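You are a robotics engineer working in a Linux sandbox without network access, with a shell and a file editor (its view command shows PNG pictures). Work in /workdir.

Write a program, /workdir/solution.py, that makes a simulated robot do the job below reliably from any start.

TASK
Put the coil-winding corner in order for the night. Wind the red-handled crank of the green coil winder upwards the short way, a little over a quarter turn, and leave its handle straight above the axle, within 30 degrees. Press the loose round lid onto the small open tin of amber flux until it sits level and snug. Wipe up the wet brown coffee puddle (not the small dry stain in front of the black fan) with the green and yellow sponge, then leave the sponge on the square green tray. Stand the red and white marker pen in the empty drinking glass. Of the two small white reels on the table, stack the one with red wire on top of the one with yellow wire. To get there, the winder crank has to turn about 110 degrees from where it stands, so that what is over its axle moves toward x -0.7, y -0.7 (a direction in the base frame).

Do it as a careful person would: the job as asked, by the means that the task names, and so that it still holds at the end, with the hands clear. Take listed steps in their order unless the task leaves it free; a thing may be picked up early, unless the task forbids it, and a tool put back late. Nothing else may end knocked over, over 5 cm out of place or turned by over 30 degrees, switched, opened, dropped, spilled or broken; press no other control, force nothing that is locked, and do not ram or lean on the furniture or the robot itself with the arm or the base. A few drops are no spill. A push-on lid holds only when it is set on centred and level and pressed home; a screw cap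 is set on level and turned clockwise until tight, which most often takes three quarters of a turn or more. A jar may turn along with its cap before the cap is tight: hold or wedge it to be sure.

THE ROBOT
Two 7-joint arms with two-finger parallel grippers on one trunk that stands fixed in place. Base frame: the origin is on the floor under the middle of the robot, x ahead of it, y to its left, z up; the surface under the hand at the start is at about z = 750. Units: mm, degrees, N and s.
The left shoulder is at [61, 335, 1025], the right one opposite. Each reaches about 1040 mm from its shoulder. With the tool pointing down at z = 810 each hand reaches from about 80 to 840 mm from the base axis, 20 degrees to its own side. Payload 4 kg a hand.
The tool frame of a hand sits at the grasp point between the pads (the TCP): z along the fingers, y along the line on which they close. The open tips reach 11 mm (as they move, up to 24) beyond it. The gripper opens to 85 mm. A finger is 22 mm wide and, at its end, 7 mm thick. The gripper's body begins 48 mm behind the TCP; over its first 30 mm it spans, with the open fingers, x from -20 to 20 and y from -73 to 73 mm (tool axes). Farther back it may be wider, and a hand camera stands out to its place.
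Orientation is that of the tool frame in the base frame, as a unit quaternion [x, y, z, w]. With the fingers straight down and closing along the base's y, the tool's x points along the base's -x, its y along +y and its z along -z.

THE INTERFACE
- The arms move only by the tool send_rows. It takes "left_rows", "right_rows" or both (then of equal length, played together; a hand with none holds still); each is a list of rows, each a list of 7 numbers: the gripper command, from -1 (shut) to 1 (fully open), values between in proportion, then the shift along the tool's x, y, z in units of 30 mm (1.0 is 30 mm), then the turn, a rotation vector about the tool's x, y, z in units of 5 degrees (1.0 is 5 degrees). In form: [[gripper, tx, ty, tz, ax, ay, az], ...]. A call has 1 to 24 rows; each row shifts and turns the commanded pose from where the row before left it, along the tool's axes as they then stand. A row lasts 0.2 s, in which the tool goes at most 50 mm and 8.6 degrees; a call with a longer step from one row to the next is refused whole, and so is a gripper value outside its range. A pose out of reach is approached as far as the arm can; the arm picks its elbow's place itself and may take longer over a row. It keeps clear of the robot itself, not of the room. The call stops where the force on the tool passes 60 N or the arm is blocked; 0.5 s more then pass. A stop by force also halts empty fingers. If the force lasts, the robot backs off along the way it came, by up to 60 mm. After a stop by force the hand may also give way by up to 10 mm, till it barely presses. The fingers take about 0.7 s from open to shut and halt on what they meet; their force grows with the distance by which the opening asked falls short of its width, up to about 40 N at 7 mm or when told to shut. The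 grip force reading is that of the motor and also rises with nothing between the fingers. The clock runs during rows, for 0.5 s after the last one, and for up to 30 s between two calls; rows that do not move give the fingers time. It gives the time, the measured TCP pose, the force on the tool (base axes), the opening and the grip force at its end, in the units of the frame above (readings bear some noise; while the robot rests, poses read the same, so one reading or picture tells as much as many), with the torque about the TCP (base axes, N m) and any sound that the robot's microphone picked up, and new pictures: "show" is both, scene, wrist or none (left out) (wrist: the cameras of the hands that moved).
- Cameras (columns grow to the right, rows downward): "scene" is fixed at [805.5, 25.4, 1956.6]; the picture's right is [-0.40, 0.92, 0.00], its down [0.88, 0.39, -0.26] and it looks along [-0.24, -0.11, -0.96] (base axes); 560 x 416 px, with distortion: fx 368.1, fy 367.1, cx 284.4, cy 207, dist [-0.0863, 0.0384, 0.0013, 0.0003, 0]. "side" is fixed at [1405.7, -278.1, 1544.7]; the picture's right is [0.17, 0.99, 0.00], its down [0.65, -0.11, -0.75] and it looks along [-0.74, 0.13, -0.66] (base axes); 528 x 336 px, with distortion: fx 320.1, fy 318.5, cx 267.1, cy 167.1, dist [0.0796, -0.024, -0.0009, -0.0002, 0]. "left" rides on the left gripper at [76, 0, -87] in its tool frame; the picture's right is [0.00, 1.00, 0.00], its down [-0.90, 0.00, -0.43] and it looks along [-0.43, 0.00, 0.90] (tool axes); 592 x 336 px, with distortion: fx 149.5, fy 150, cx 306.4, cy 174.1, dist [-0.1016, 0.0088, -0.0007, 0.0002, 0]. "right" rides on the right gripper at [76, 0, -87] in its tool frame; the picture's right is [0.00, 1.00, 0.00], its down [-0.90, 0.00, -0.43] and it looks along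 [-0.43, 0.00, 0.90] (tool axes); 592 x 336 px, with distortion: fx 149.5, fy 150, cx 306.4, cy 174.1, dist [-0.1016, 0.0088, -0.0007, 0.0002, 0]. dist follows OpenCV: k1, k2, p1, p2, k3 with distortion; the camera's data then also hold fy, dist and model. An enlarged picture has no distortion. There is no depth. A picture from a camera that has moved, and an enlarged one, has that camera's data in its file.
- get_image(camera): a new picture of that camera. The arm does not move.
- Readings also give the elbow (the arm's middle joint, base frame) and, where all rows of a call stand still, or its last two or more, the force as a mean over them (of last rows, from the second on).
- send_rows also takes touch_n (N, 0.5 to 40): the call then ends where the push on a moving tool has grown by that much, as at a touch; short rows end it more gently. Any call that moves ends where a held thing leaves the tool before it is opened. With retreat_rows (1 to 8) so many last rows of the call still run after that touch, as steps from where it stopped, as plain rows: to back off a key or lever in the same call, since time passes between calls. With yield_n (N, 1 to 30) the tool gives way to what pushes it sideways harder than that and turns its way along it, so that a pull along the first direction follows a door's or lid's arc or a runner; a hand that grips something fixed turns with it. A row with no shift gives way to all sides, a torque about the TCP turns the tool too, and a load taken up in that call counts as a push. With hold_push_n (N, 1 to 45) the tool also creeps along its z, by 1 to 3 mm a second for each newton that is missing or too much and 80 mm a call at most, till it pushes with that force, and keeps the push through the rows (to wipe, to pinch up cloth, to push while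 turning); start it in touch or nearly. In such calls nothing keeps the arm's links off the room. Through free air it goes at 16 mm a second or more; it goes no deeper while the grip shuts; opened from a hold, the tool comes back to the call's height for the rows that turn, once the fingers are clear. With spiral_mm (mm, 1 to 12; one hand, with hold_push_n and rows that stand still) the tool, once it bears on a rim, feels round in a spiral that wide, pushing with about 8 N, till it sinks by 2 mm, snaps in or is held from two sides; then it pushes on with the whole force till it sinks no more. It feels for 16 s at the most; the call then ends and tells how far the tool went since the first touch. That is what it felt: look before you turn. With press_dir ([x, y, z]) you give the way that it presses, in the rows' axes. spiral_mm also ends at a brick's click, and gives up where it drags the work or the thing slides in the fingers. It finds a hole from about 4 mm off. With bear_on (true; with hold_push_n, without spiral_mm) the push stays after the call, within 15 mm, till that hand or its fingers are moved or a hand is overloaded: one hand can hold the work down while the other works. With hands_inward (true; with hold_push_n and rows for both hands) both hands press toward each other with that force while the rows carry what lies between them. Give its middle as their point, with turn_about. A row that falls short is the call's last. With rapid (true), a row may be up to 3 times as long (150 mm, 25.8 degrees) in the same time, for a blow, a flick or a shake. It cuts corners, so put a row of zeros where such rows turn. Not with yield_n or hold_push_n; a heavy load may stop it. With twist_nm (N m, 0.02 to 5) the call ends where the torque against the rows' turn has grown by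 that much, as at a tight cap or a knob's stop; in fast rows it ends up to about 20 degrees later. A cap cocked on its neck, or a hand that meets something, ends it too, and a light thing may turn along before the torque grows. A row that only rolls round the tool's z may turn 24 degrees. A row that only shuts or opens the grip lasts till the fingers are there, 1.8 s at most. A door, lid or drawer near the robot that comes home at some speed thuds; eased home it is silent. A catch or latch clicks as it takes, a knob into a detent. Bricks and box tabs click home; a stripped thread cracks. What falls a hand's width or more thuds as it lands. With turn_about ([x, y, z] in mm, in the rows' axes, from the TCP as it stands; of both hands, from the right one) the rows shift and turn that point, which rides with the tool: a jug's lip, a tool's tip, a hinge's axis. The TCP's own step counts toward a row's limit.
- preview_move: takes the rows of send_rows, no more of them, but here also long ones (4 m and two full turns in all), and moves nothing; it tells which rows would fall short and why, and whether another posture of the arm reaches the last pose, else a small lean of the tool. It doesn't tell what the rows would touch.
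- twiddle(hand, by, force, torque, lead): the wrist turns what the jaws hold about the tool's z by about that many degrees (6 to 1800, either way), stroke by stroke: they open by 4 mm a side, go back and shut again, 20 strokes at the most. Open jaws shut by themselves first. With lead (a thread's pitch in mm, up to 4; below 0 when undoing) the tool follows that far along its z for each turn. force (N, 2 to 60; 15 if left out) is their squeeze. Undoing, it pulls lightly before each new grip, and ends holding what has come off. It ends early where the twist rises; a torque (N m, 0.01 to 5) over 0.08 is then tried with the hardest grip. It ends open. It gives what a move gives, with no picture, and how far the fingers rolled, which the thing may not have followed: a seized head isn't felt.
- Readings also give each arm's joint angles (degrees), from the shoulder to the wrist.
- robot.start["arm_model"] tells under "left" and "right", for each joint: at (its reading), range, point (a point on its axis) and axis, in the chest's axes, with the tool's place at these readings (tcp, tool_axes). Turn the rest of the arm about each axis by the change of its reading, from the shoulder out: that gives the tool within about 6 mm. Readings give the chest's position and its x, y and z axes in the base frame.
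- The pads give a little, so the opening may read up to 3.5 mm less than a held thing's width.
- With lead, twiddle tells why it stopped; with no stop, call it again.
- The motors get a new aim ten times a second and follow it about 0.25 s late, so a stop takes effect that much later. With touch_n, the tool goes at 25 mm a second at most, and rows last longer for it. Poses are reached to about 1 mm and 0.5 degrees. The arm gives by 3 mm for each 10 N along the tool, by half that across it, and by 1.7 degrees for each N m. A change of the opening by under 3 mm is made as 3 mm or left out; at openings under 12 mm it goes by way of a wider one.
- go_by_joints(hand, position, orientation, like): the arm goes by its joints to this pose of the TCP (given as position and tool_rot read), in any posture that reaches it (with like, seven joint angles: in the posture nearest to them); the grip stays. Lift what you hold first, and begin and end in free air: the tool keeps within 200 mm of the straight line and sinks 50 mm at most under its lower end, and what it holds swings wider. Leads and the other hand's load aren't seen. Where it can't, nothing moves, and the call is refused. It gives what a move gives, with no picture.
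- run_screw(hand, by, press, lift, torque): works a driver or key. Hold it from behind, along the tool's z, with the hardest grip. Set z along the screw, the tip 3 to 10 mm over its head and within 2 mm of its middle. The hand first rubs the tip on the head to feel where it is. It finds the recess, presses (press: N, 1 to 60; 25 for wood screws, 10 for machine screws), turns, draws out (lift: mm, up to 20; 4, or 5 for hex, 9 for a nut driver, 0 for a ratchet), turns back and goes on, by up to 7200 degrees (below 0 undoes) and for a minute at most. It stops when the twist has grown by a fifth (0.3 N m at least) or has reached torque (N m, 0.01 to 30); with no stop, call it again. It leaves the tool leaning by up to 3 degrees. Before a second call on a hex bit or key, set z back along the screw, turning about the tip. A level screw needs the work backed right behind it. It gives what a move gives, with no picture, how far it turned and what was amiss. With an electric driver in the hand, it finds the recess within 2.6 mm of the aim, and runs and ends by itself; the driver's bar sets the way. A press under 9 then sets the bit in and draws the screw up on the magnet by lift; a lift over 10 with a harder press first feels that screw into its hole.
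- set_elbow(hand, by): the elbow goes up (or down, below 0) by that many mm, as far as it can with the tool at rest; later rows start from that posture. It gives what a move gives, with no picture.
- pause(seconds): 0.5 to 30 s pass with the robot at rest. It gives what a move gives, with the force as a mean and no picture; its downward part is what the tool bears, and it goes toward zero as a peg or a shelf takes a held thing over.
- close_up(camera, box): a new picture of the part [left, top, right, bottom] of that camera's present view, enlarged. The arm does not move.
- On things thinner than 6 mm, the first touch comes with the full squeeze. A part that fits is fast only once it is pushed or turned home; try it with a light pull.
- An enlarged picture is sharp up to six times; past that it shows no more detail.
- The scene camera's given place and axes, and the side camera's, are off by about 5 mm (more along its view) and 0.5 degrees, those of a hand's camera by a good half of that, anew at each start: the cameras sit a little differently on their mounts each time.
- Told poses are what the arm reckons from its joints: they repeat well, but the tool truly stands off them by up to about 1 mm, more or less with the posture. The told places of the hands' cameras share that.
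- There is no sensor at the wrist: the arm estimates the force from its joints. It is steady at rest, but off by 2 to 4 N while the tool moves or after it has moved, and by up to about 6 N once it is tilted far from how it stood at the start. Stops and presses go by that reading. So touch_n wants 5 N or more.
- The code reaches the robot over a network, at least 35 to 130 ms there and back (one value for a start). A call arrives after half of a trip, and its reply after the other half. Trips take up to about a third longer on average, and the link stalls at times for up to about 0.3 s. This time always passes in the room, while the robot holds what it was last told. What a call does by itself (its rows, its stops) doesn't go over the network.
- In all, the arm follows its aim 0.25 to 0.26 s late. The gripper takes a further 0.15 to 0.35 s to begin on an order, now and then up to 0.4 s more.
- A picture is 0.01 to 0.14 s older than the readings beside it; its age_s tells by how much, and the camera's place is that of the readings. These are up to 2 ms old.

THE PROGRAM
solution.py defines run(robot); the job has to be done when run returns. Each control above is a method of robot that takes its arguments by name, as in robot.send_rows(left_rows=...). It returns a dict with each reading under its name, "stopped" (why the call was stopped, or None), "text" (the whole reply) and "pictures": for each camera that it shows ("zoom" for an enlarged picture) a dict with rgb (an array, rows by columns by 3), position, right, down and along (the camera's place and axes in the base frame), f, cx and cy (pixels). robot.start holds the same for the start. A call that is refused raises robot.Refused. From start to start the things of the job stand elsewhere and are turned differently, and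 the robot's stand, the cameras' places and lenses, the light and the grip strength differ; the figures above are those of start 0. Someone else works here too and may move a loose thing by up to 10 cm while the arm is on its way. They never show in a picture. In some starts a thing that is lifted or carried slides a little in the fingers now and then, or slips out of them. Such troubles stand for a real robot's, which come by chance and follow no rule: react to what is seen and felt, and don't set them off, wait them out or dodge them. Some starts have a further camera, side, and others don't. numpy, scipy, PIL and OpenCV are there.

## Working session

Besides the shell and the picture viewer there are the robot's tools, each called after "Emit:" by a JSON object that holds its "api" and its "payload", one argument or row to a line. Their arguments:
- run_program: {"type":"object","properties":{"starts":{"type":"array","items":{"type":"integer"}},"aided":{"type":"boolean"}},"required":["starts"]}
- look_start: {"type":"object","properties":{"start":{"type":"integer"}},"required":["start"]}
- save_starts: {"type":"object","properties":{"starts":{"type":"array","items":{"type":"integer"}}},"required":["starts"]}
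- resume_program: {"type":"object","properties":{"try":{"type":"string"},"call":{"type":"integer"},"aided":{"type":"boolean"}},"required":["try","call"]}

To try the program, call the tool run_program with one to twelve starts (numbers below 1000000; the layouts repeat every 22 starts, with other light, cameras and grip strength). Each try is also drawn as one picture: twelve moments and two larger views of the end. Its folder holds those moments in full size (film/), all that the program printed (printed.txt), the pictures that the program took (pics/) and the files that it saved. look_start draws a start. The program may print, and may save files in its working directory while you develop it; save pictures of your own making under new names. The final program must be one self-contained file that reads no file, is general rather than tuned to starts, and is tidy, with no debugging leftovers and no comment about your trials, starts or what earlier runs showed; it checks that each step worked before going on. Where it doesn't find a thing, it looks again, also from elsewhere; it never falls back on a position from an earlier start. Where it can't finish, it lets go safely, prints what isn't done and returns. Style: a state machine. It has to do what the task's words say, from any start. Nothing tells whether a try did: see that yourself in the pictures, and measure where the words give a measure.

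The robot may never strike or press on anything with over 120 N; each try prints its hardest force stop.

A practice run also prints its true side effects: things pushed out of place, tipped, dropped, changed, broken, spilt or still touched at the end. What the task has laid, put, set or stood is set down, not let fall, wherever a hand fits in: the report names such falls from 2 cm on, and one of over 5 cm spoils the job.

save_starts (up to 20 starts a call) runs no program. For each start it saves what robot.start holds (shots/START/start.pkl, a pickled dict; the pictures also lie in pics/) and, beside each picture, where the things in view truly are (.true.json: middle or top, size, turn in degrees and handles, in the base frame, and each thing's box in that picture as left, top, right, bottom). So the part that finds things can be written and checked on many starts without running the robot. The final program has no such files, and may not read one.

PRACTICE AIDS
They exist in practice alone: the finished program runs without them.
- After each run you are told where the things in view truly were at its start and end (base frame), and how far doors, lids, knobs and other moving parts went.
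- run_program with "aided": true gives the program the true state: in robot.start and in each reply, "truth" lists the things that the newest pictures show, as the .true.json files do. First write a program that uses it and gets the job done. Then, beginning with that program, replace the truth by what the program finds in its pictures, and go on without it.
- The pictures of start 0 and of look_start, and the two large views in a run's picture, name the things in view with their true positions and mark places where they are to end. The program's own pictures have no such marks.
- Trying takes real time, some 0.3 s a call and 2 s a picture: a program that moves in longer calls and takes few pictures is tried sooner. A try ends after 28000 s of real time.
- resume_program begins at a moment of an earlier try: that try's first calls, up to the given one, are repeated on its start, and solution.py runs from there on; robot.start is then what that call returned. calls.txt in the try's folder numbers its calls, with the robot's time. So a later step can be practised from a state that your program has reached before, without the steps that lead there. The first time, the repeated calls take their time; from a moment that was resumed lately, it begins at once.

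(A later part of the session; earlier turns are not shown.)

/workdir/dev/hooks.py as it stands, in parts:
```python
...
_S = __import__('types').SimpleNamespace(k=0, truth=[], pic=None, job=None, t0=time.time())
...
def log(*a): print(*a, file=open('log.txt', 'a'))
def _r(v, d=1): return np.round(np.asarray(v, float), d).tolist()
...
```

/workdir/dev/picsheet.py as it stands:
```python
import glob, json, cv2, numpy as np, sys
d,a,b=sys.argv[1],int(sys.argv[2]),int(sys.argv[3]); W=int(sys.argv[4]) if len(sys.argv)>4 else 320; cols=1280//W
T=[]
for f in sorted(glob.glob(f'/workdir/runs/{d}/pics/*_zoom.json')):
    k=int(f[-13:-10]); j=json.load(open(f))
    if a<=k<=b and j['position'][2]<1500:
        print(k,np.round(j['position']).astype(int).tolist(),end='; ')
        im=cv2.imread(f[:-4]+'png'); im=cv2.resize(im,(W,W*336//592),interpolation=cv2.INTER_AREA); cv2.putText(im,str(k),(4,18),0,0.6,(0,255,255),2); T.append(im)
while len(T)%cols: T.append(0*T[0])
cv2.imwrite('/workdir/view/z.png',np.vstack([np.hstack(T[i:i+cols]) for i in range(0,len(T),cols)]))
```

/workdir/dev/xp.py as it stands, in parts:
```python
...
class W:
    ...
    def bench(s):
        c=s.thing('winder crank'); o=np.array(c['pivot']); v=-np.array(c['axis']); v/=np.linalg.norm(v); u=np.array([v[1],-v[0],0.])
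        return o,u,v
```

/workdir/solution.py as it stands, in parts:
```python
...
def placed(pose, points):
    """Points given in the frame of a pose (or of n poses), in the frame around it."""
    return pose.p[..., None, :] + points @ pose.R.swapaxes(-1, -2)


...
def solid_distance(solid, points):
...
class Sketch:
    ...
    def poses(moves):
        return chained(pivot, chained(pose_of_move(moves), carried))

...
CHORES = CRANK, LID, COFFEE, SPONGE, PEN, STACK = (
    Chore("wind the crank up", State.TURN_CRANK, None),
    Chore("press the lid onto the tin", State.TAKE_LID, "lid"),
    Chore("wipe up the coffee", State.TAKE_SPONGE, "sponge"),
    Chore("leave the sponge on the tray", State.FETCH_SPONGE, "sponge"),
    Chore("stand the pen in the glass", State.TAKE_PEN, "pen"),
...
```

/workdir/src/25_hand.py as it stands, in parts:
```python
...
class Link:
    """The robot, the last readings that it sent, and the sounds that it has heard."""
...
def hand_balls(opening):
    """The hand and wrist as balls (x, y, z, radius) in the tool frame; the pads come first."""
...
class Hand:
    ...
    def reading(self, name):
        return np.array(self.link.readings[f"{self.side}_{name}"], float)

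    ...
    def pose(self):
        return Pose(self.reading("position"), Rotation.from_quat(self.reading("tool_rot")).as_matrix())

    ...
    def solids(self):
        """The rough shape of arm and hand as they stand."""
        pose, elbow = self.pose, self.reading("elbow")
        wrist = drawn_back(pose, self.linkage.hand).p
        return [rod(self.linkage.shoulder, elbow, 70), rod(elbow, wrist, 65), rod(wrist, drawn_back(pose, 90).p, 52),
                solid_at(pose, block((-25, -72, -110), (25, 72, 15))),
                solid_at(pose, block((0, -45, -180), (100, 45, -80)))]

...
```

```bash
cd /workdir; cat src/40_plans.py; cat dev/build.py; cat dev/truth.py
```

```text
# ---------------------------------------------------------------- plans

@dataclass
class Visit:
    """A working pose, with the ways (offsets from it, outward) for the empty and for the loaded hand."""
    hand: Hand
    goal: Pose
    load: Load
    empty_way: np.ndarray
    loaded_way: np.ndarray
    posture: np.ndarray
    cost: float

    def way_out(self, loaded):
        return [shifted(self.goal, offset) for offset in (self.loaded_way if loaded else self.empty_way)]

    def way_in(self, loaded):
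        return self.way_out(loaded)[::-1] + [self.goal]

    def short_of_goal(self, loaded, by):
        """The way in, ending this far before the goal or at its last corner."""
        *way, corner, _ = self.way_in(loaded)
        last_leg = corner.p - self.goal.p
        return way + [corner, shifted(self.goal, last_leg * min(1.0, by / np.linalg.norm(last_leg)))]


def tightness(gap):
    """The cost of a gap: none if it is wide, and rising steeply as it closes."""
    return np.where(gap > -1, (np.maximum(20 - gap, 0) / 11) ** 2 + np.maximum(5 - gap, 0) * 1.5, np.inf)


def filled_in(way, step=14.0):
    corners = np.vstack([np.zeros(3), way])
    return np.vstack([np.linspace(a, b, int(np.linalg.norm(b - a) / step) + 2) for a, b in zip(corners, corners[1:])])


def ways_out(R, rise, loaded, sideways):
    """Ways to leave a working pose, with their costs. Open fingers can only slide along the thing between them."""
    ways = [([rise * UP], 0.0 if loaded else 0.3)]
    if not loaded or sideways:
        ways.append(([-rise * R[:, 2]], 0.3 if loaded else 0.0))
    if sideways:
        along_pads = heading(R[:, 1]) + 90
        for angle in (range(0, 360, 45) if loaded else (0, 180)):
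            for length in (62, 105):
                out = length * level(along_pads + angle) + 7 * UP
                ways.append(([7 * UP, out, out + (rise - 7) * UP], length / 80))
    return [(np.array(way), cost) for way, cost in ways]


class Stop:
    """A place where a thing is taken or left: the poses that it may have there, and what is in the way."""

    def __init__(self, name, poses, hand_room, load_room, rise, sideways=False, opening=None):
        self.name, self.kind, self.poses = name, KINDS[name], poses
        self.hand_room, self.load_room = hand_room, load_room
        self.rise, self.sideways = rise, sideways
        self.opening = opening or self.kind.opening

    def rough_costs(self, hand, grip):
        """The tool poses for this grip, with costs that leave out the ways in and out."""
        goals = chained(self.poses, grip)
        costs = hand.linkage.best_postures([goals])[1]
        fit = np.isfinite(costs)
        if fit.any():
            costs[fit] += tightness(self.hand_room.hand_gap(among(goals, fit), self.opening))
        return goals, costs

    def best_visit(self, hand, grip, start=None):
        goals, costs = self.rough_costs(hand, grip)
        best = None
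        for i in costs.argsort():
            if not costs[i] < (best.cost if best else np.inf):
                break
            visit = self.visit(hand, among(goals, i), Load(self.name, inverted(grip)), start)
            if np.isfinite(visit.cost) and (best is None or visit.cost < best.cost):
                best = visit
        return best

    def visit(self, hand, goal, load, start):
        empty_way, empty_cost = self.best_way(hand, goal, None)
        loaded_way, loaded_cost = self.best_way(hand, goal, load)
        stations = [stacked([shifted(goal, offset)]) for offset in (empty_way[-1], 0, loaded_way[-1])]
        (posture,), (strain,) = hand.linkage.best_postures(stations)
        cost = strain + empty_cost + loaded_cost / 2 + hand.effort(posture, start)
        return Visit(hand, goal, load, empty_way, loaded_way, posture, cost)

    def corrected(self, visit, load):
        """The same visit, after a small change in where the thing lies or in how it is held."""
        goals = chained(self.poses, inverted(load.pose))
        nearest = np.einsum("nij,ij->n", goals.R, visit.goal.R).argmax()
        return replace(visit, goal=among(goals, nearest), load=load)

    def best_way(self, hand, goal, load):
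        ways = ways_out(goal.R, self.rise if load else 90.0, bool(load), self.sideways)
        ends = stacked([shifted(goal, way[-1]) for way, _ in ways])
        costs = hand.linkage.best_postures([ends])[1] / 4
        for i, (way, cost) in enumerate(ways):
            if np.isfinite(costs[i]):
                poses = Pose(goal.p + filled_in([*way, way[-1] + 90 * UP]), goal.R)
                gap = self.hand_room.hand_gap(poses, self.kind.width if load else self.opening).min()
                if load:
                    # A load may stand close to its neighbours, as long as its way leads away from them.
                    gaps, gone = self.load_room.load_gap(poses, load), np.linalg.norm(poses.p - goal.p, axis=1)
                    gap = min(gap, (gaps + np.maximum(8 - gaps[0] - 0.1 * gone, 0)).min())
                costs[i] += cost + tightness(gap)
        return ways[costs.argmin()][0], costs.min()


def plan_transfer(hands, source, target, on_the_way=()):
    """Chooses the hand and grip that suit both ends and the stops between. Returns the visit that takes the thing."""
    options = []
    for hand in hands:
        for grip in source.kind.grips:
            bound = grip.cost + source.rough_costs(hand, grip.pose)[1].min()
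            if np.isfinite(bound):
                extra = sum(min(stop.rough_costs(hand, grip.pose)[1].min(), 15.0) for stop in on_the_way)
                options.append((bound + extra + target.rough_costs(hand, grip.pose)[1].min(), hand, grip, extra))
    best, best_cost = None, np.inf
    for bound, hand, grip, extra in sorted(options, key=lambda option: option[0]):
        if not bound < best_cost:
            break
        take = source.best_visit(hand, grip.pose)
        leave = take and target.best_visit(hand, grip.pose, take.posture)
        if leave:
            cost = grip.cost + extra + take.cost + leave.cost
            if cost < best_cost:
                best, best_cost = take, cost
    return best


def turned_alike(name, pose):
    """All poses in which the thing would lie there just the same."""
    turns = turn(2, np.array(KINDS[name].alike, float))
    return Pose(np.tile(pose.p, (len(turns), 1)), pose.R @ turns)


def in_tray(bench, poses):
    """A stop for the sponge. The fingers fit between it and the tray's wall if they are only a little open."""
    room = bench.room("sponge", "tray")
    return Stop("sponge", poses, room, room, 45.0, opening=KINDS["sponge"].release)


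def source_stop(bench, name):
    room, pose = bench.room(name), bench.poses[name]
    poses = turned_alike(name, pose)
    if name == "sponge" and bench.is_over_home(name):
        return in_tray(bench, poses)
    if name in REELS and not is_round_from_above(name, pose):
        # Either flange of a lying reel may become its top.
        poses = Pose(*map(np.concatenate, zip(poses, turned_alike(name, chained(pose, UPSIDE_DOWN)))))
    return Stop(name, poses, room, room, 24.0, sideways=True)


def home_poses(bench, name):
    """The poses in which the job wants this thing."""
    home = HOMES[name]
    on_home = Pose((TRAY_FLOOR if name == "sponge" else KINDS[home].height) * UP, np.eye(3))
    if name == "pen":
        on_home = Pose(np.array([-PEN_RADIUS, 0, GLASS_FLOOR + PEN_LENGTH / 2]), turn(1, 90.0))
    return chained(turned_alike(home, bench.poses[home]), on_home)


def home_stop(bench, name):
    poses, load_room = home_poses(bench, name), bench.room(name, HOMES[name])
    if name == "sponge":
        return in_tray(bench, poses)
    if name == "pen":
        return Stop(name, poses, bench.room(name), load_room, 105.0, opening=KINDS[name].release)
    return Stop(name, poses, load_room, load_room, 22.0, sideways=name == "red reel")


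def wiping_stops(bench):
    """The sponge on the far and on the near side of the wet places."""
    room, turns = bench.room("sponge"), turn(2, np.arange(0.0, 360.0, 30.0))
    rim = bench.wet[[bench.wet[:, 0].argmin(), bench.wet[:, 0].argmax()]] if len(bench.wet) else []
    return [Stop("sponge", Pose(np.tile(place, (len(turns), 1)), turns), room, room, 24.0, opening=46.0)
            for place in rim]


def free_stop(bench, name, near, rest):
    """Places for setting a thing down for a while: between the things on the table, but well clear of them."""
    room = bench.room(name)
    known = np.array([pose.p for pose in bench.poses.values()] + [bench.last_seen[name]] * 2)
    spots = np.array([at_height(a + share * (b - a), TABLE)
                      for a, b in combinations(known, 2) for share in (0, 0.3, 0.5, 0.7, 1)])
    reach = np.hypot(*KINDS[name].points[:, :2].T).max()
    gaps = np.min([room.distance(spots + z * UP) for z in (15, 60, 110)], 0) - reach
    if len(bench.wet):
        gaps = np.minimum(gaps, np.linalg.norm(spots[:, None] - bench.wet, axis=-1).min(1) - reach)
    costs = np.maximum(45 - gaps, 0) / 10 + np.linalg.norm(spots - near, axis=1) / 200
    turns = turn(2, np.arange(0.0, 360.0, 30.0))
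    poses = stacked([chained(Pose(spot, R), rest) for spot in spots[costs.argsort()[:6]] for R in turns])
    return Stop(name, poses, room, room, 30.0)


def handle_grip(bench, grip, crank):
    """The tool's pose when it holds the crank's handle at this angle; the hand keeps its attitude all the way."""
    return chained(bench.poses["winder"], shifted(grip, handle_place(crank)))


def crank_arc(bench, grip, step):
    """The way to the top, and a little beyond it, as the handle lags behind the fingers."""
    angles = np.linspace(bench.crank, -4.0 * np.sign(bench.crank), int(abs(bench.crank) / step) + 2)
    return [handle_grip(bench, grip, angle) for angle in angles]


CRANK_OPENING = 45.0


def plan_crank(hands, bench):
    """Chooses the hand and its grip on the handle. Returns them with the posture to arrive in, or None."""
    room = Room(bench.room("winder").solids + [solid_at(bench.poses["winder"], s) for s in KINDS["winder"].solids],
                bench.clutter)
    options = []
    for yaw, pitch, roll in product((-90, 90), (0, 12, -12, 24, -24), range(-45, 46, 15)):
        R = turn(1, roll) @ attitude(yaw, pitch)
        grip = grip_at((0, 4, 0), R, 18, 11, (pitch / 15) ** 2 + (roll / 25) ** 2 + (yaw > 0))
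        arc = crank_arc(bench, grip.pose, 25.0)
        way = [drawn_back(arc[0], 90)] + arc + [drawn_back(arc[-1], 70)]
        cost = grip.cost + tightness(room.hand_gap(stacked(way), CRANK_OPENING).min())
        for hand in hands:
            (posture,), (strain,) = hand.linkage.best_postures([stacked([pose]) for pose in way])
            options.append((cost + strain + hand.effort(posture), hand, grip.pose, posture))
    cost, *plan = min(options, key=lambda option: option[0])
    return plan if np.isfinite(cost) else None


Stroke = namedtuple("Stroke", "start end posture missed")


def plan_stroke(hand, bench, wet):
    """The straight stroke of the held sponge, across its length, that best passes over the wet places, or None."""
    room, grip = bench.room("sponge"), inverted(hand.load.pose)
    middle = at_height(wet.mean(0), TABLE)
    across = np.arange(-120.0, 121.0, 8.0)
    best, best_worth = None, -np.inf
    for R in turn(2, np.arange(0.0, 360.0, 15.0)):
        x, y, _ = ((wet - middle) @ R).T
        if not np.isfinite(hand.easiest(stacked([chained(Pose(middle, R), grip)]))[1][0]):
            continue
        for lane in np.arange(-50.0, 51.0, 10.0):
            under = np.clip((45 - np.abs(x - lane)) / 12, 0, 1)
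            if not under.any():
                continue
            spots = across[(across > y[under > 0].min() - 42) & (across < y[under > 0].max() + 42)]
            poses = chained(Pose(middle + lane * R[:, 0] + spots[:, None] * R[:, 1], R), grip)
            free = room.travel_gap(shifted(poses, 20 * UP), hand.width, None) > 8
            runs, count = ndimage.label(free & (room.load_gap(poses, hand.load) > 7))
            for run in (np.flatnonzero(runs == k + 1) for k in range(count)):
                rubbed = np.minimum(spots[run[-1]], y + 30) - np.maximum(spots[run[0]], y - 30)
                wiped = under * np.clip(rubbed / 40, 0, 1)
                worth = 10 * wiped.mean() + 0.02 * np.min(45 - np.abs(x - lane)).clip(0, 25)
                if wiped.max() > 0.2 and worth > best_worth:
                    ends = [Pose(poses.p[i], poses.R) for i in (run[0], run[-1])]
                    stations = [stacked([pose]) for pose in (shifted(ends[0], 60 * UP), *ends)]
                    (posture,), (strain,) = hand.linkage.best_postures(stations)
                    worth -= 0.3 * strain + 0.6 * hand.effort(posture)
                    if worth > best_worth:
                        best, best_worth = Stroke(*ends, posture, wet[wiped < 0.8]), worth
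    return best


CAMERA_MOUNT = np.array([76.0, 0.0, -87.0])
# Where a thing that is looked at may be, in the tool frame.
VIEW_SPOTS = np.array([(x, y, z) for z in (55, 90, 130, 180, 240)
                       for x, y in ((0, 0), (35, 0), (70, 0), (100, 0), (-40, 0), (-40, 110), (-40, -110))], float)
Vantage = namedtuple("Vantage", "hand pose posture")


def plan_hover(hands, bench, place):
    """The easiest way for one of these hands to be at a place, pointing down, or None."""
    poses = Pose(np.tile(place, (24, 1)), attitude(np.arange(0.0, 360.0, 15.0)))
    best, best_cost = None, np.inf
    for hand in hands:
        postures, costs = hand.easiest(poses)
        costs += tightness(bench.room().travel_gap(poses, hand.width, hand.load))
        if costs.min() < best_cost:
            best, best_cost = Vantage(hand, among(poses, costs.argmin()), postures[costs.argmin()]), costs.min()
    return best


def hidden_by_balls(balls, eye, points):
    """Which points these balls (x, y, z, radius) hide from an eye."""
    length = np.linalg.norm(points - eye, axis=-1, keepdims=True)
    rays, centres = (points - eye) / length, balls[:, :3] - eye
    along = rays @ centres.T
    nearest = np.clip(along, 0, length)
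    return ((centres ** 2).sum(1) + nearest * (nearest - 2 * along) < balls[:, 3] ** 2).any(-1)


def hidden_by_hand(eye, points, opening, load):
    """Which points (tool frame) the fingers, or what they hold, hide from the hand's camera at `eye`."""
    balls = hand_balls(opening) + [0, 0, 0, 1]
    held = [solid_at(load.pose, solid) for solid in KINDS[load.name].solids] if load else []
    return hidden_by_balls(balls[balls[:, 2] > -80], eye, points) | hidden_by(held, eye, points, 2.0)


def plan_view(hands, bench, name, points, attitudes=None, least_slant=0.0):
    """A pose from which a hand's camera has a close and free view of these points of a thing, not too aslant."""
    if attitudes is None:
        attitudes = np.array([attitude(yaw, pitch) for pitch in (0, 20, -20, 40) for yaw in range(0, 360, 30)])
    options = []
    for hand in hands:
        carried = [hand.load.name] if hand.load else []
        room, blinds = bench.room(*carried), bench.room(name, *carried).solids
        for spot in VIEW_SPOTS:
            poses = Pose(points.mean(0) - attitudes @ spot, attitudes)
            postures, costs = hand.easiest(poses)
            costs += spot[2] / 35 if hand.load else abs(spot[2] - 90) / 80
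            costs += np.hypot(*spot[:2]) / 100 + 3 * (1 + attitudes[:, 2, 2])
            to_camera = CAMERA_MOUNT - spot
            slant = np.degrees(np.arccos((attitudes @ to_camera)[:, 2] / np.linalg.norm(to_camera)))
            costs += np.abs(slant - slant.clip(least_slant, 48.0)) / 5
            options += [(costs[i], hand, among(poses, i), postures[i], room, blinds)
                        for i in np.flatnonzero(np.isfinite(costs))]
    best, best_cost = None, np.inf
    for cost, hand, pose, posture, room, blinds in sorted(options, key=lambda option: option[0]):
        if cost >= best_cost:
            break
        way_down = shifted(pose, np.arange(0.0, 150.0, 15.0)[:, None] * UP)
        cost += tightness(room.travel_gap(way_down, hand.width, hand.load).min() - (5 if hand.load else 15))
        hidden = hidden_by_hand(CAMERA_MOUNT, (points - pose.p) @ pose.R, hand.width, hand.load)
        cost += 12 * np.mean(hidden | hidden_by(blinds, pose.p + pose.R @ CAMERA_MOUNT, points))
        if cost < best_cost:
            best, best_cost = Vantage(hand, pose, posture), cost
    if best is None:
        raise Setback(f"no camera gets a view of the {name}")
    return best
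import glob,sys
def parts(upto='99'): return ''.join(open(f).read() for f in sorted(glob.glob('/workdir/src/*.py')) if f.split('/')[-1][:2]<=upto)
def core(upto='99'):
    import types; m=types.ModuleType('core'); sys.modules['core']=m; open('/tmp/core.py','w').write(parts(upto)); exec(compile(parts(upto),'/tmp/core.py','exec'),m.__dict__); return m
if __name__=='__main__':
    s=parts()
    for f in sys.argv[1:]: s+='\n\n'+open(f).read()
    open('/workdir/solution.py','w').write(s)
"""bench from the truth"""
from lay import *
import build
RED={0:0,1:1,2:0,3:1}
class BoxClutter:
    def __init__(s,C,w):
        B=C.block
        s.C=C; s.solids=[C.solid_at(w,b) for b in (B((-10,-335,0),(100,-205,34)),B((38,-335,0),(80,-205,158)),B((-22,-510,0),(110,-400,88)),B((-80,-600,0),(110,-550,52)),B((172,62,0),(228,118,85)),B((-90,-575,0),(-70,-340,8)))]
    def distance(s,P): return np.min([s.C.solid_distance(b,P) for b in s.solids],0)
def poses_from(C,T,old=None):
    P={}; reels=[]
    for t in T:
        n=t['name']; c=t['centre']
        if n=='winder crank':
            v=-np.array(t['axis']); P['winder']=C.standing(t['pivot'],C.heading(v)-90); P['crank']=180-t['now']
        elif n=='wire reel':
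            if not any(np.linalg.norm(np.array(c)-r.p-[0,0,18])<3 for r in reels): reels.append(C.standing(c,0,c[2]-18))
        elif n=='sponge':
            k=np.array(t['corners'])[:,:2]; e=max((k[0]-k[1],k[1]-k[2]),key=np.linalg.norm); P['sponge']=C.standing(c,C.heading(e),c[2]-16)
        else:
            m={'flux tin':'tin','flux tin lid':'lid','pin tray':'tray','marker pen':'pen','rinsing glass':'glass'}.get(n)
            if m: P[m]=C.standing(c,t['yaw'],t['foot_top_z'][0])
    return P,reels
def layout(C,n):
    T=load(n%22)[1]+(load(n%22+22)[1] if n%22<18 else [])
    P,reels=poses_from(C,T[::-1]); assert len(reels)==2,(n,reels)
    w=P['winder']; reels.sort(key=lambda r:(r.p-w.p)@w.R[:,1]); P['red reel'],P['yellow reel']=reels
    if 'lid' not in P: P['lid']=C.standing(w.p+w.R@[-280,-330,0])
    return P
def make_bench(C,n):
    P=layout(C,n); b=C.Bench([[60,335,0],[60,-335,0]]); b.crank=P.pop('crank'); b.poses=P; b.clutter=BoxClutter(C,P['winder']); return b
class FakeRobot:
    def __init__(s,st): s.start=st
```

```bash
cd /workdir/dev; cat > crankwatch.py <<'EOF'
# ---- development only: the true crank angle after every move of the reel step
_send = Link.call
def _watch(self, control, **k):
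    r = _send(self, control, **k)
    j = _S.job
    if control in ('send_rows', 'go_by_joints') and j and j.tries.get(CHORES[-1]) and 'winder' in j.bench.poses:
        w = j.bench.poses['winder']; h = j.hand
        local = (h.pose.p - w.p) @ w.R
        if abs(local[0] - 40) < 260 and abs(local[1]) < 300:
            s = self.robot.get_image(camera='scene'); s2 = {'truth': []}
            ts = [t for t in s.get('truth') or [] if t['name'] in ('winder crank', 'copper wire spool')]
            if len(ts) < 1:
                ts = [t for t in self.robot.get_image(camera=h.side).get('truth') or [] if t['name'] in ('winder crank', 'copper wire spool')]
            balls = hand_balls(h.width); pts = placed(h.pose, balls[:, :3])
            gaps = np.array([solid_distance(so, pts) - balls[:, 3] for so in j.bench.solids('winder')])
            a, b = np.unravel_index(gaps.argmin(), gaps.shape)
            log('   W', r['t'], h.side, _r(local, 0), 'x', _r(h.pose.R[:, 0] @ w.R, 2), 'z', _r(h.pose.R[:, 2] @ w.R, 2), 'w', round(h.width),
                [(t['name'][:6], round(t['now'], 1)) for t in ts], 'gap', round(gaps.min(), 1), 'solid', int(a), 'ball', _r(balls[b], 0), 'F', _r(h.reading('contact_force'), 0))
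    return r
Link.call = _watch
EOF
sed -n '/^class Link/,/^class Hand/p' ../src/25_hand.py; sed -n '/^def hand_balls/,/^def /p' ../solution.py | head -50; python3 build.py hooks.py crankwatch.py
```

```text
class Link:
    """The robot, the last readings that it sent, and the sounds that it has heard."""

    def __init__(self, robot):
        self.robot = robot
        self.readings = robot.start
        self.heard = ""

    def call(self, control, **arguments):
        try:
            reply = getattr(self.robot, control)(**arguments)
        except self.robot.Refused as refusal:
            raise Setback(f"{control} was refused: {refusal}") from refusal
        if "left_position" in reply:
            self.readings = reply
        self.heard += reply["text"].partition("heard:")[2].partition("\n")[0]
        return reply


def fingertip(opening):
    """How far the fingertips reach beyond the TCP: they swing forward as they close."""
    return 10.4 + 57.15 * (np.sqrt(1 - (0.648 - (85 - opening) / 114.3) ** 2) - 0.7616)


PAD_BALLS = 18
SWING_HEIGHT = 1100.0


def hand_balls(opening):
    """The hand and wrist as balls (x, y, z, radius) in the tool frame; the pads come first."""
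    tip, half = fingertip(opening), opening / 2
    knuckle = np.array([48 + opening / 13, -64 - opening / 3.5])
    joint = np.array([half + 18, tip - 48])
    pad = [(x, half + 3.5, tip - 4, 4) for x in (-7, 0, 7)]
    pad += [(x, half + 6.5, tip - back, 7) for x in (-4.5, 4.5) for back in (13, 23, 33)]
    link = [(0, *(joint + k * (knuckle - joint)), 14) for k in (0, 0.33, 0.66, 1)]
    link += [(x, half + 2, tip - 45, 8) for x in (-12, 12)]
    link += [(0, 22, -68, 21), (0, 12, -92, 30), (58, 24, -155, 25)]
    mirror = np.array([1, -1, 1, 1])
    body = [(0, 0, -68, 21), (-40, 0, -94, 20), (-40, 0, -112, 20), (81, 0, -98, 23), (55, 0, -114, 14)]
    body += [(0, 0, z, 40) for z in range(-120, -290, -27)] + [(0, 0, -310, 52)]
    return np.vstack([pad, pad * mirror, link, link * mirror, body])


@dataclass
class Load:
    """What a hand carries, and the pose that it has in the tool frame."""
    name: str
    pose: Pose


class Hand:
def hand_balls(opening):
    """The hand and wrist as balls (x, y, z, radius) in the tool frame; the pads come first."""
    tip, half = fingertip(opening), opening / 2
    knuckle = np.array([48 + opening / 13, -64 - opening / 3.5])
    joint = np.array([half + 18, tip - 48])
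    pad = [(x, half + 3.5, tip - 4, 4) for x in (-7, 0, 7)]
    pad += [(x, half + 6.5, tip - back, 7) for x in (-4.5, 4.5) for back in (13, 23, 33)]
    link = [(0, *(joint + k * (knuckle - joint)), 14) for k in (0, 0.33, 0.66, 1)]
    link += [(x, half + 2, tip - 45, 8) for x in (-12, 12)]
    link += [(0, 22, -68, 21), (0, 12, -92, 30), (58, 24, -155, 25)]
    mirror = np.array([1, -1, 1, 1])
    body = [(0, 0, -68, 21), (-40, 0, -94, 20), (-40, 0, -112, 20), (81, 0, -98, 23), (55, 0, -114, 14)]
    body += [(0, 0, z, 40) for z in range(-120, -290, -27)] + [(0, 0, -310, 52)]
    return np.vstack([pad, pad * mirror, link, link * mirror, body])


@dataclass
class Load:
    """What a hand carries, and the pose that it has in the tool frame."""
    name: str
    pose: Pose


class Hand:
    """One arm with its gripper."""

    def __init__(self, link, side):
        start = link.robot.start
        self.link, self.side = link, side
        self.linkage = Linkage(start["arm_model"][side], start["chest position"])
        self.opening = self.width
        self.load = None
        self.dead_ends = []

    def reading(self, name):
        return np.array(self.link.readings[f"{self.side}_{name}"], float)

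    @property
    def pose(self):
        return Pose(self.reading("position"), Rotation.from_quat(self.reading("tool_rot")).as_matrix())

    @property
    def joints(self):
        return self.reading("joint angles")

    @property
    def width(self):
        return float(self.reading("grip_width"))

    def solids(self):
```

Emit:
{"api": "run_program", "payload": {
  "starts": [135802],
  "aided": true
}}

```text
start 135802: the program ran to its end; ended at 295 s after 237 calls; force stops 0; side effects: none; picture: runs/032_start135802/film.png
truly, at the start (base frame, mm): winder crank middle [525.0, 261.0, 839.0], turned to 70.0 degrees (shut 0.0, open 360.0); flux tin middle [470.0, -120.0, 761.0], turned -91.0 degrees; sponge middle [564.0, 36.0, 766.0]; pin tray middle [671.0, -254.0, 760.0], turned 156.0 degrees; marker pen middle [771.0, -434.0, 759.0], turned 133.0 degrees; rinsing glass middle [844.0, -334.0, 796.0], turned 104.0 degrees; wire reel middle [619.0, 199.0, 768.0], turned -153.0 degrees; wire reel middle [404.0, 302.0, 768.0], turned -92.0 degrees; counter reset button middle [506.0, 265.0, 876.0], slid to -0.0 (shut 0.0, open 2.0); flux tin lid middle [537.0, -170.0, 754.0], turned -45.0 degrees; copper wire spool middle [638.0, 296.0, 812.0], turned to 0.0 degrees (shut 0.0, open 360.0); fume fan switch middle [698.0, 76.0, 780.0], turned to 8.0 degrees (shut 8.0, open -8.0)
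truly, at the end (base frame, mm): winder crank middle [513.0, 249.0, 862.0], turned to 182.5 degrees (shut 0.0, open 360.0); flux tin middle [469.0, -120.0, 761.0], turned -91.0 degrees; sponge middle [670.0, -252.0, 768.0]; pin tray middle [669.0, -253.0, 760.0], turned 157.0 degrees; marker pen middle [845.0, -335.0, 829.0], turned 51.0 degrees; rinsing glass middle [844.0, -334.0, 796.0], turned 105.0 degrees; wire reel middle [405.0, 302.0, 804.0], turned 107.0 degrees; wire reel middle [404.0, 302.0, 768.0], turned -91.0 degrees; alcohol dispenser middle [580.0, 467.0, 793.0], turned -45.0 degrees; copper wire spool middle [638.0, 296.0, 812.0], turned to 26.2 degrees (shut 0.0, open 360.0); fume fan plug middle [721.0, 465.0, 795.0], turned -45.0 degrees
truly, parts that move: winder crank turns from 0 (shut) to 360 (open) degrees: 70 at the start, 70 to 182.5 on the way, 182.5 at the end; counter reset button slides from 0 (shut) to 2 (open) mm: -0 at the start, -0 to -0 on the way, -0 at the end; copper wire spool turns from 0 (shut) to 360 (open) degrees: 0 at the start, 0 to 26.2 on the way, 26.2 at the end; fume fan switch turns from 8 (shut) to -8 (open) degrees: 8 at the start, 8 to 8 on the way, 8 at the end; fan rotor turns from 0 (shut) to 360 (open) degrees: 0 at the start, 0 to 0 on the way, 0 at the end; soldering station heater switch turns from 8 (shut) to -8 (open) degrees: 8 at the start, 8 to 8 on the way, 8 at the end; heat dial turns from -120 (shut) to 120 (open) degrees: -60 at the start, -60 to -60 on the way, -60 at the end; supply power switch turns from 8 (shut) to -8 (open) degrees: 8 at the start, 8 to 8 on the way, 8 at the end
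```

```bash
cd /workdir/dev; python3 build.py; md5sum ../solution.py; sed -n '/TAKE_REEL/,$p' ../runs/032_start135802/log.txt | cut -c1-230; grep -n "crank" ../runs/032_start135802/log.txt | head -8
```

```text
b96e568ff16cd82ca4e4bd5dde78f280  ../solution.py
[220] TAKE_REEL
   W 230.6 left [22.0, 160.0, 235.0] x [0.95, -0.27, 0.15] z [0.16, 0.05, -0.99] w 46 [('winder', 182.5), ('copper', 26.2)] gap 66.4 solid 10 ball [-7.0, 26.0, 17.0, 4.0] F [-2.0, 2.0, -1.0]
   W 236.2 left [-72.0, 90.0, 171.0] x [-0.91, -0.24, -0.34] z [0.33, 0.09, -0.94] w 46 [('winder', 182.5), ('copper', 26.2)] gap 39.2 solid 10 ball [-7.0, -26.0, 17.0, 4.0] F [-0.0, 1.0, 1.0]
   W 237.4 left [-71.0, 91.0, 120.0] x [-0.91, -0.24, -0.34] z [0.33, 0.09, -0.94] w 46 [('winder', 182.5), ('copper', 26.2)] gap 36.2 solid 1 ball [0.0, -41.0, -27.0, 14.0] F [-1.0, 1.0, 1.0]
  43 look yellow reel l w0.80 o0.79 c0.84 s1.00 e[-0.3, 0.2, 0.0] 
   W 243.8 left [34.0, -51.0, 193.0] x [0.75, -0.66, -0.07] z [-0.13, -0.04, -0.99] w 46 [('winder', 182.5), ('copper', 26.2)] gap 42.8 solid 1 ball [-7.0, -26.0, 17.0, 4.0] F [1.0, 1.0, -0.0]
   W 246.6 left [82.0, -116.0, 160.0] x [0.91, 0.25, -0.34] z [-0.32, -0.09, -0.94] w 46 [('winder', 182.5), ('copper', 26.2)] gap 39.4 solid 8 ball [7.0, -26.0, 17.0, 4.0] F [2.0, 2.0, -0.0]
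  44 look red reel l w0.83 o0.83 c0.82 s0.87 e[1.5, 0.5, 0.0] 
  redness [0.18, -0.34]
   W 249.9 left [81.0, -116.0, 159.0] x [0.91, 0.24, -0.34] z [-0.32, -0.09, -0.94] w 72 [('winder', 182.5), ('copper', 26.2)] gap 40.8 solid 8 ball [7.0, -40.0, 11.0, 4.0] F [2.0, 2.0, -0.0]
   W 254.2 left [40.0, -127.0, 120.0] x [-0.26, 0.95, 0.18] z [-0.05, 0.17, -0.98] w 72 [('winder', 182.5), ('copper', 26.2)] gap 21.9 solid 4 ball [7.0, -40.0, 11.0, 4.0] F [-0.0, -0.0, -1.0]
  45 look red reel l w0.91 o0.96 c0.80 s0.79 e[1.0, 0.8, 0.0] 
   W 256.4 left [40.0, -126.0, 68.0] x [-0.26, 0.95, 0.18] z [-0.05, 0.17, -0.98] w 72 [('winder', 182.5), ('copper', 26.2)] gap 4.7 solid 5 ball [4.0, 43.0, 2.0, 7.0] F [-1.0, 1.0, 1.0]
  46 look red reel l w0.87 o0.94 c0.75 s0.72 e[0.8, 0.7, 0.0] 
  grip red reel left p-10 r0 cost17.6 gap-1
   W 257.6 left [39.0, -126.0, 65.0] x [-0.27, 0.95, 0.17] z [-0.04, 0.16, -0.99] w 72 [('winder', 182.5), ('copper', 26.2)] gap 5.2 solid 5 ball [4.0, 43.0, 2.0, 7.0] F [-2.0, 2.0, 1.0]
   W 260.2 left [39.0, -126.0, 29.0] x [-0.26, 0.95, 0.17] z [-0.05, 0.16, -0.99] w 72 [('winder', 182.5), ('copper', 26.2)] gap -1.3 solid 5 ball [0.0, 54.0, -33.0, 14.0] F [0.0, 1.0, 1.0]
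   W 261.8 left [39.0, -126.0, 30.0] x [-0.26, 0.95, 0.17] z [-0.05, 0.16, -0.99] w 57 [('winder', 182.5), ('copper', 26.2)] gap 1.2 solid 5 ball [0.0, 47.0, -29.0, 14.0] F [0.0, 1.0, 2.0]
   W 263.2 left [40.0, -126.0, 55.0] x [-0.26, 0.95, 0.18] z [-0.05, 0.17, -0.98] w 57 [('winder', 182.5), ('copper', 26.2)] gap 3.0 solid 5 ball [0.0, 47.0, -29.0, 14.0] F [-1.0, -0.0, -1.0]
  47 held red reel w0.73 o0.91 c0.37 s0.62  by [-0.8, 0.1, 0.3] -0deg e[-1.0, 0.3, -0.3]
   W 270.4 left [-185.0, 1.0, 74.0] x [0.94, 0.3, 0.16] z [0.15, 0.04, -0.99] w 57 [('winder', 182.5), ('copper', 26.2)] gap 87.1 solid 1 ball [81.0, 0.0, -98.0, 23.0] F [-1.0, -1.0, -1.0]
   W 272.3 left [-121.0, 91.0, 77.0] x [0.98, 0.08, 0.18] z [0.18, 0.02, -0.98] w 57 [('winder', 182.5), ('copper', 26.2)] gap 38.9 solid 10 ball [81.0, 0.0, -98.0, 23.0] F [-2.0, 0.0, -1.0]
   W 273.3 left [-118.0, 93.0, 77.0] x [0.98, 0.08, 0.18] z [0.18, 0.02, -0.98] w 57 [('winder', 182.5), ('copper', 26.2)] gap 36.5 solid 10 ball [81.0, 0.0, -98.0, 23.0] F [-2.0, 1.0, 0.0]
  48 look yellow reel l w0.93 o0.97 c0.83 s1.00 e[0.8, 0.1, 0.0] 
   W 276.1 left [-42.0, 97.0, 87.0] x [0.98, 0.07, 0.17] z [0.17, 0.01, -0.98] w 57 [('winder', 182.5), ('copper', 26.2)] gap 14.3 solid 1 ball [0.0, 47.0, -29.0, 14.0] F [1.0, 1.0, 0.0]
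  49 held red reel w0.87 o0.94 c0.75 s0.59  by [-0.6, 0.0, 0.6] -1deg e[-1.2, 0.5, 0.6] tilt1
  50 look yellow reel l w0.66 o0.98 c0.00 s0.62 e[0.8, -0.4, 0.0] 
   W 277.7 left [-43.0, 97.0, 89.0] x [0.98, 0.07, 0.19] z [0.19, 0.01, -0.98] w 57 [('winder', 182.5), ('copper', 26.2)] gap 14.8 solid 1 ball [0.0, 47.0, -29.0, 14.0] F [-0.0, 0.0, 0.0]
   W 279.3 left [-37.0, 97.0, 74.0] x [0.98, 0.08, 0.19] z [0.19, 0.01, -0.98] w 57 [('winder', 182.5), ('copper', 26.2)] gap 12.0 solid 1 ball [0.0, 49.0, -46.0, 14.0] F [0.0, 1.0, -1.0]
   W 282.1 left [-39.0, 98.0, 66.0] x [0.98, 0.08, 0.19] z [0.19, 0.02, -0.98] w 57 [('winder', 182.5), ('copper', 26.2)] gap 6.2 solid 10 ball [81.0, 0.0, -98.0, 23.0] F [1.0, 1.0, 0.0]
  lowered red reel -1.1  snap
   W 283.5 left [-38.0, 97.0, 66.0] x [0.98, 0.08, 0.19] z [0.19, 0.01, -0.98] w 72 [('winder', 182.5), ('copper', 26.2)] gap 6.2 solid 10 ball [81.0, 0.0, -98.0, 23.0] F [1.0, 0.0, 0.0]
   W 285.9 left [-55.0, 97.0, 155.0] x [0.98, 0.08, 0.2] z [0.2, 0.01, -0.98] w 72 [('winder', 182.5), ('copper', 26.2)] gap 29.1 solid 10 ball [7.0, 40.0, 11.0, 4.0] F [-1.0, 0.0, -0.0]
   W 287.5 left [-70.0, 89.0, 156.0] x [0.91, 0.24, 0.34] z [0.33, 0.09, -0.94] w 72 [('winder', 182.5), ('copper', 26.2)] gap 35.6 solid 10 ball [7.0, 40.0, 11.0, 4.0] F [-0.0, 1.0, 2.0]
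  51 look red reel l w0.93 o0.98 c0.83 s1.00 e[-0.0, -0.1, -0.6] 
[288] REVIEW
   W 293.1 left [116.0, 228.0, 350.0] x [-0.71, 0.71, 0.01] z [-0.0, 0.01, -1.0] w 72 [('winder', 182.5), ('copper', 26.2)] gap 221.3 solid 10 ball [-7.0, -40.0, 11.0, 4.0] F [1.0, -0.0, 1.0]
  wet scene 0 
[293] survey missing [] doubts [] wet 0 redness [0.18, -0.34]
[293] FINISH
END t=293 real=560 cpu=54 []
3:  1 far winder l w0.63 o0.54 c0.81 s1.00 e[-2.1, -0.8] crank 110/110 
13:  8 check winder s w0.61 o0.45 c0.93 s1.00 e[-1.0, -1.1] crank 110/110 
25:  17 look winder l w0.54 o0.37 c0.90 s1.00 e[-0.3, -2.7] crank 110/110 
26:  crank w0.56 o0.40 c0.89 s1.00 e[-1.5, -0.1] crank 110/110
27:  18 look winder l w0.51 o0.37 c0.78 s0.85 e[-0.6, -0.2] crank -1/-2 
28:  crank w0.58 o0.43 c0.89 s0.86 e[-0.4, -0.5] crank -2/-2
```

```bash
cd /workdir; printf 'def run(robot):\n    pass\n' > solution.py
```

```text
(no output)
```

Emit:
{"api": "resume_program", "payload": {
  "try": "031_start135802",
  "call": 182
}}

```text
start 135802: the program ran to its end; ended at 252 s after 0 calls; force stops 0; side effects: none; picture: runs/033_start135802/film.png
truly, at the start (base frame, mm): winder crank middle [525.0, 261.0, 839.0], turned to 70.0 degrees (shut 0.0, open 360.0); flux tin middle [470.0, -120.0, 761.0], turned -91.0 degrees; sponge middle [564.0, 36.0, 766.0]; pin tray middle [671.0, -254.0, 760.0], turned 156.0 degrees; marker pen middle [771.0, -434.0, 759.0], turned 133.0 degrees; rinsing glass middle [844.0, -334.0, 796.0], turned 104.0 degrees; wire reel middle [619.0, 199.0, 768.0], turned -153.0 degrees; wire reel middle [404.0, 302.0, 768.0], turned -92.0 degrees; counter reset button middle [506.0, 265.0, 876.0], slid to -0.0 (shut 0.0, open 2.0); flux tin lid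 middle [537.0, -170.0, 754.0], turned -45.0 degrees; copper wire spool middle [638.0, 296.0, 812.0], turned to 0.0 degrees (shut 0.0, open 360.0); fume fan switch middle [698.0, 76.0, 780.0], turned to 8.0 degrees (shut 8.0, open -8.0)
truly, at the end (base frame, mm): winder crank middle [511.0, 247.0, 862.0], turned to 192.9 degrees (shut 0.0, open 360.0); flux tin middle [470.0, -120.0, 761.0], turned -91.0 degrees; sponge middle [670.0, -253.0, 768.0]; pin tray middle [669.0, -253.0, 760.0], turned 156.0 degrees; marker pen middle [845.0, -335.0, 829.0], turned 48.0 degrees; rinsing glass middle [844.0, -334.0, 796.0], turned 105.0 degrees; wire reel middle [619.0, 199.0, 768.0], turned -153.0 degrees; wire reel middle [404.0, 302.0, 768.0], turned -92.0 degrees; copper wire spool middle [638.0, 296.0, 812.0], turned to 31.2 degrees (shut 0.0, open 360.0); fan rotor middle [733.0, 110.0, 842.0], turned to 0.0 degrees (shut 0.0, open 360.0); fume fan middle [725.0, 103.0, 829.0], turned -45.0 degrees; fume fan switch middle [698.0, 76.0, 780.0], turned to 8.0 degrees (shut 8.0, open -8.0); fume fan cord middle [699.0, 313.0, 762.0]; soldering station cord middle [783.0, 217.0, 761.0]; soldering station plug middle [786.0, 400.0, 795.0], turned -45.0 degrees; power supply plug middle [851.0, 334.0, 795.0], turned -45.0 degrees
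truly, parts that move: winder crank turns from 0 (shut) to 360 (open) degrees: 70 at the start, 69.7 to 192.9 on the way, 192.9 at the end; counter reset button slides from 0 (shut) to 2 (open) mm: -0 at the start, -0 to -0 on the way, -0 at the end; copper wire spool turns from 0 (shut) to 360 (open) degrees: 0 at the start, 0 to 31.2 on the way, 31.2 at the end; fume fan switch turns from 8 (shut) to -8 (open) degrees: 8 at the start, 8 to 8 on the way, 8 at the end; fan rotor turns from 0 (shut) to 360 (open) degrees: 0 at the start, 0 to 0 on the way, 0 at the end; soldering station heater switch turns from 8 (shut) to -8 (open) degrees: 8 at the start, 8 to 8 on the way, 8 at the end; heat dial turns from -120 (shut) to 120 (open) degrees: -60 at the start, -60 to -60 on the way, -60 at the end; supply power switch turns from 8 (shut) to -8 (open) degrees: 8 at the start, 8 to 8 on the way, 8 at the end
```

Emit:
{"api": "resume_program", "payload": {
  "try": "031_start135802",
  "call": 189
}}

```text
start 135802: the program ran to its end; ended at 260 s after 0 calls; force stops 0; side effects: wire reel red is still touched; picture: runs/034_start135802/film.png
truly, at the start (base frame, mm): winder crank middle [525.0, 261.0, 839.0], turned to 70.0 degrees (shut 0.0, open 360.0); flux tin middle [470.0, -120.0, 761.0], turned -91.0 degrees; sponge middle [564.0, 36.0, 766.0]; pin tray middle [671.0, -254.0, 760.0], turned 156.0 degrees; marker pen middle [771.0, -434.0, 759.0], turned 133.0 degrees; rinsing glass middle [844.0, -334.0, 796.0], turned 104.0 degrees; wire reel middle [619.0, 199.0, 768.0], turned -153.0 degrees; wire reel middle [404.0, 302.0, 768.0], turned -92.0 degrees; counter reset button middle [506.0, 265.0, 876.0], slid to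 -0.0 (shut 0.0, open 2.0); flux tin lid middle [537.0, -170.0, 754.0], turned -45.0 degrees; copper wire spool middle [638.0, 296.0, 812.0], turned to 0.0 degrees (shut 0.0, open 360.0); fume fan switch middle [698.0, 76.0, 780.0], turned to 8.0 degrees (shut 8.0, open -8.0)
truly, at the end (base frame, mm): winder crank middle [511.0, 247.0, 862.0], turned to 192.9 degrees (shut 0.0, open 360.0); flux tin middle [470.0, -120.0, 761.0], turned -91.0 degrees; sponge middle [670.0, -253.0, 768.0]; pin tray middle [669.0, -253.0, 760.0], turned 156.0 degrees; marker pen middle [845.0, -335.0, 829.0], turned 48.0 degrees; rinsing glass middle [844.0, -334.0, 796.0], turned 105.0 degrees; wire reel middle [619.0, 200.0, 791.0], turned -153.0 degrees; wire reel middle [404.0, 302.0, 768.0], turned -92.0 degrees; copper wire spool middle [638.0, 296.0, 812.0], turned to 31.2 degrees (shut 0.0, open 360.0); fume fan cord middle [699.0, 313.0, 762.0]; fume fan middle [725.0, 103.0, 829.0], turned -45.0 degrees; counter reset button middle [506.0, 265.0, 876.0], slid to -0.0 (shut 0.0, open 2.0); fume fan switch middle [698.0, 76.0, 780.0], turned to 8.0 degrees (shut 8.0, open -8.0); fan rotor middle [733.0, 110.0, 842.0], turned to 0.0 degrees (shut 0.0, open 360.0); soldering station cord middle [783.0, 217.0, 761.0]; soldering station plug middle [786.0, 400.0, 795.0], turned -45.0 degrees
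truly, parts that move: winder crank turns from 0 (shut) to 360 (open) degrees: 70 at the start, 70 to 192.9 on the way, 192.9 at the end; counter reset button slides from 0 (shut) to 2 (open) mm: -0 at the start, -0 to -0 on the way, -0 at the end; copper wire spool turns from 0 (shut) to 360 (open) degrees: 0 at the start, 0 to 31.2 on the way, 31.2 at the end; fume fan switch turns from 8 (shut) to -8 (open) degrees: 8 at the start, 8 to 8 on the way, 8 at the end; fan rotor turns from 0 (shut) to 360 (open) degrees: 0 at the start, 0 to 0 on the way, 0 at the end
```

```bash
cd /workdir/dev; python3 build.py; md5sum ../solution.py
```

```text
b96e568ff16cd82ca4e4bd5dde78f280  ../solution.py
```

```bash
cd /workdir; sed -n '18,50p' runs/031_start135802/calls.txt | tr '\n' ';'; echo; sed -n '18,50p' runs/032_start135802/calls.txt | tr '\n' ';'; echo; cd dev; python3 picsheet.py 031_start135802 20 60 320; cp /workdir/view/z.png /workdir/view/a.png; sed -n '/^    def play/,/^    def [a-oq-z]/p' ../solution.py
```

```text
18 11.9 s close_up;19 13.7 s close_up;20 15.2 s close_up;21 16.1 s close_up;22 17.0 s close_up;23 18.6 s close_up;24 19.5 s close_up;25 20.9 s close_up;26 22.4 s close_up;27 22.7 s close_up;28 23.1 s close_up;29 23.4 s close_up;30 23.6 s close_up;31 23.9 s close_up;32 24.1 s close_up;33 24.4 s close_up;34 24.7 s close_up;35 25.1 s close_up;36 27.6 s close_up;37 29.3 s close_up;38 30.7 s close_up;39 31.6 s close_up;40 32.5 s close_up;41 34.2 s close_up;42 35.2 s close_up;43 36.5 s close_up;44 38.0 s close_up;45 41.4 s preview_move;46 43.9 s send_rows;47 44.0 s close_up;48 44.3 s close_up;49 46.4 s send_rows;50 46.7 s preview_move;
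18 11.9 s close_up;19 13.6 s close_up;20 15.2 s close_up;21 16.2 s close_up;22 17.1 s close_up;23 19.3 s close_up;24 20.4 s close_up;25 21.9 s close_up;26 23.6 s close_up;27 23.9 s close_up;28 24.4 s close_up;29 24.7 s close_up;30 24.9 s close_up;31 25.2 s close_up;32 25.4 s close_up;33 25.7 s close_up;34 26.0 s close_up;35 26.4 s close_up;36 29.1 s close_up;37 31.1 s close_up;38 32.6 s close_up;39 33.6 s close_up;40 34.5 s close_up;41 36.3 s close_up;42 37.3 s close_up;43 38.8 s close_up;44 40.4 s close_up;45 43.9 s preview_move;46 46.4 s send_rows;47 46.5 s close_up;48 46.9 s close_up;49 49.2 s send_rows;50 49.4 s preview_move;
30 [401, 432, 1186]; 31 [421, -429, 1186]; 32 [421, -429, 1186]; 33 [421, -429, 1186]; 34 [421, -429, 1186]; 35 [401, 432, 1186]; 36 [401, 432, 1186]; 37 [401, 432, 1186]; 39 [421, -429, 1186]; 54 [485, 268, 1003]; 55 [485, 268, 1003];     def play(self, poses, **options):
        """Goes through closely spaced poses. Returns whether the move was stopped on its way."""
        rows = self.rows(poses)
        for first in range(0, len(rows), 24):
            reply = self.link.call("send_rows", **{f"{self.side}_rows": rows[first:first + 24]}, **options)
            self.check_load()
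            if reply["stopped"]:
                return True
        return False

    def check_load(self):
```

View /workdir/view/a.png

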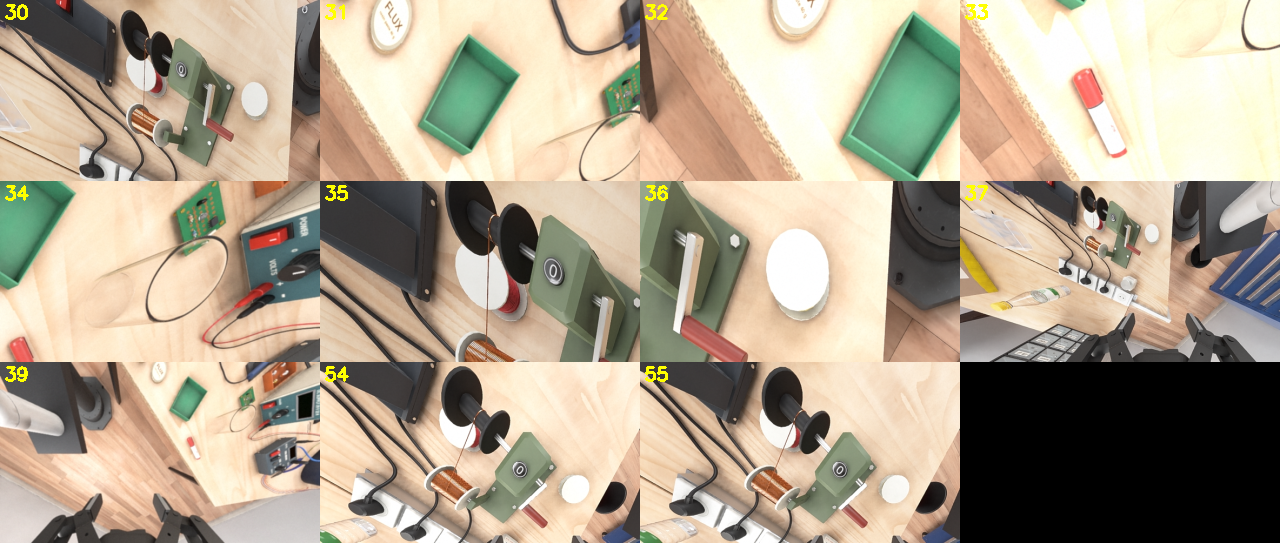

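```bash
cd /workdir; sed -n '49,68p' runs/031_start135802/calls.txt | tr '\n' ';'; printf 'def run(robot):\n    pass\n' > solution.py
```

```text
49 46.4 s send_rows;50 46.7 s preview_move;51 52.1 s send_rows;52 55.2 s send_rows;53 56.4 s send_rows;54 59.0 s send_rows;55 61.1 s send_rows;56 65.9 s send_rows;57 67.3 s send_rows;58 69.2 s send_rows;59 69.4 s preview_move;60 70.6 s send_rows;61 70.7 s close_up;62 71.1 s close_up;63 72.3 s preview_move;64 74.7 s send_rows;65 76.0 s send_rows;66 76.1 s preview_move;67 80.1 s send_rows;68 80.2 s close_up;
```

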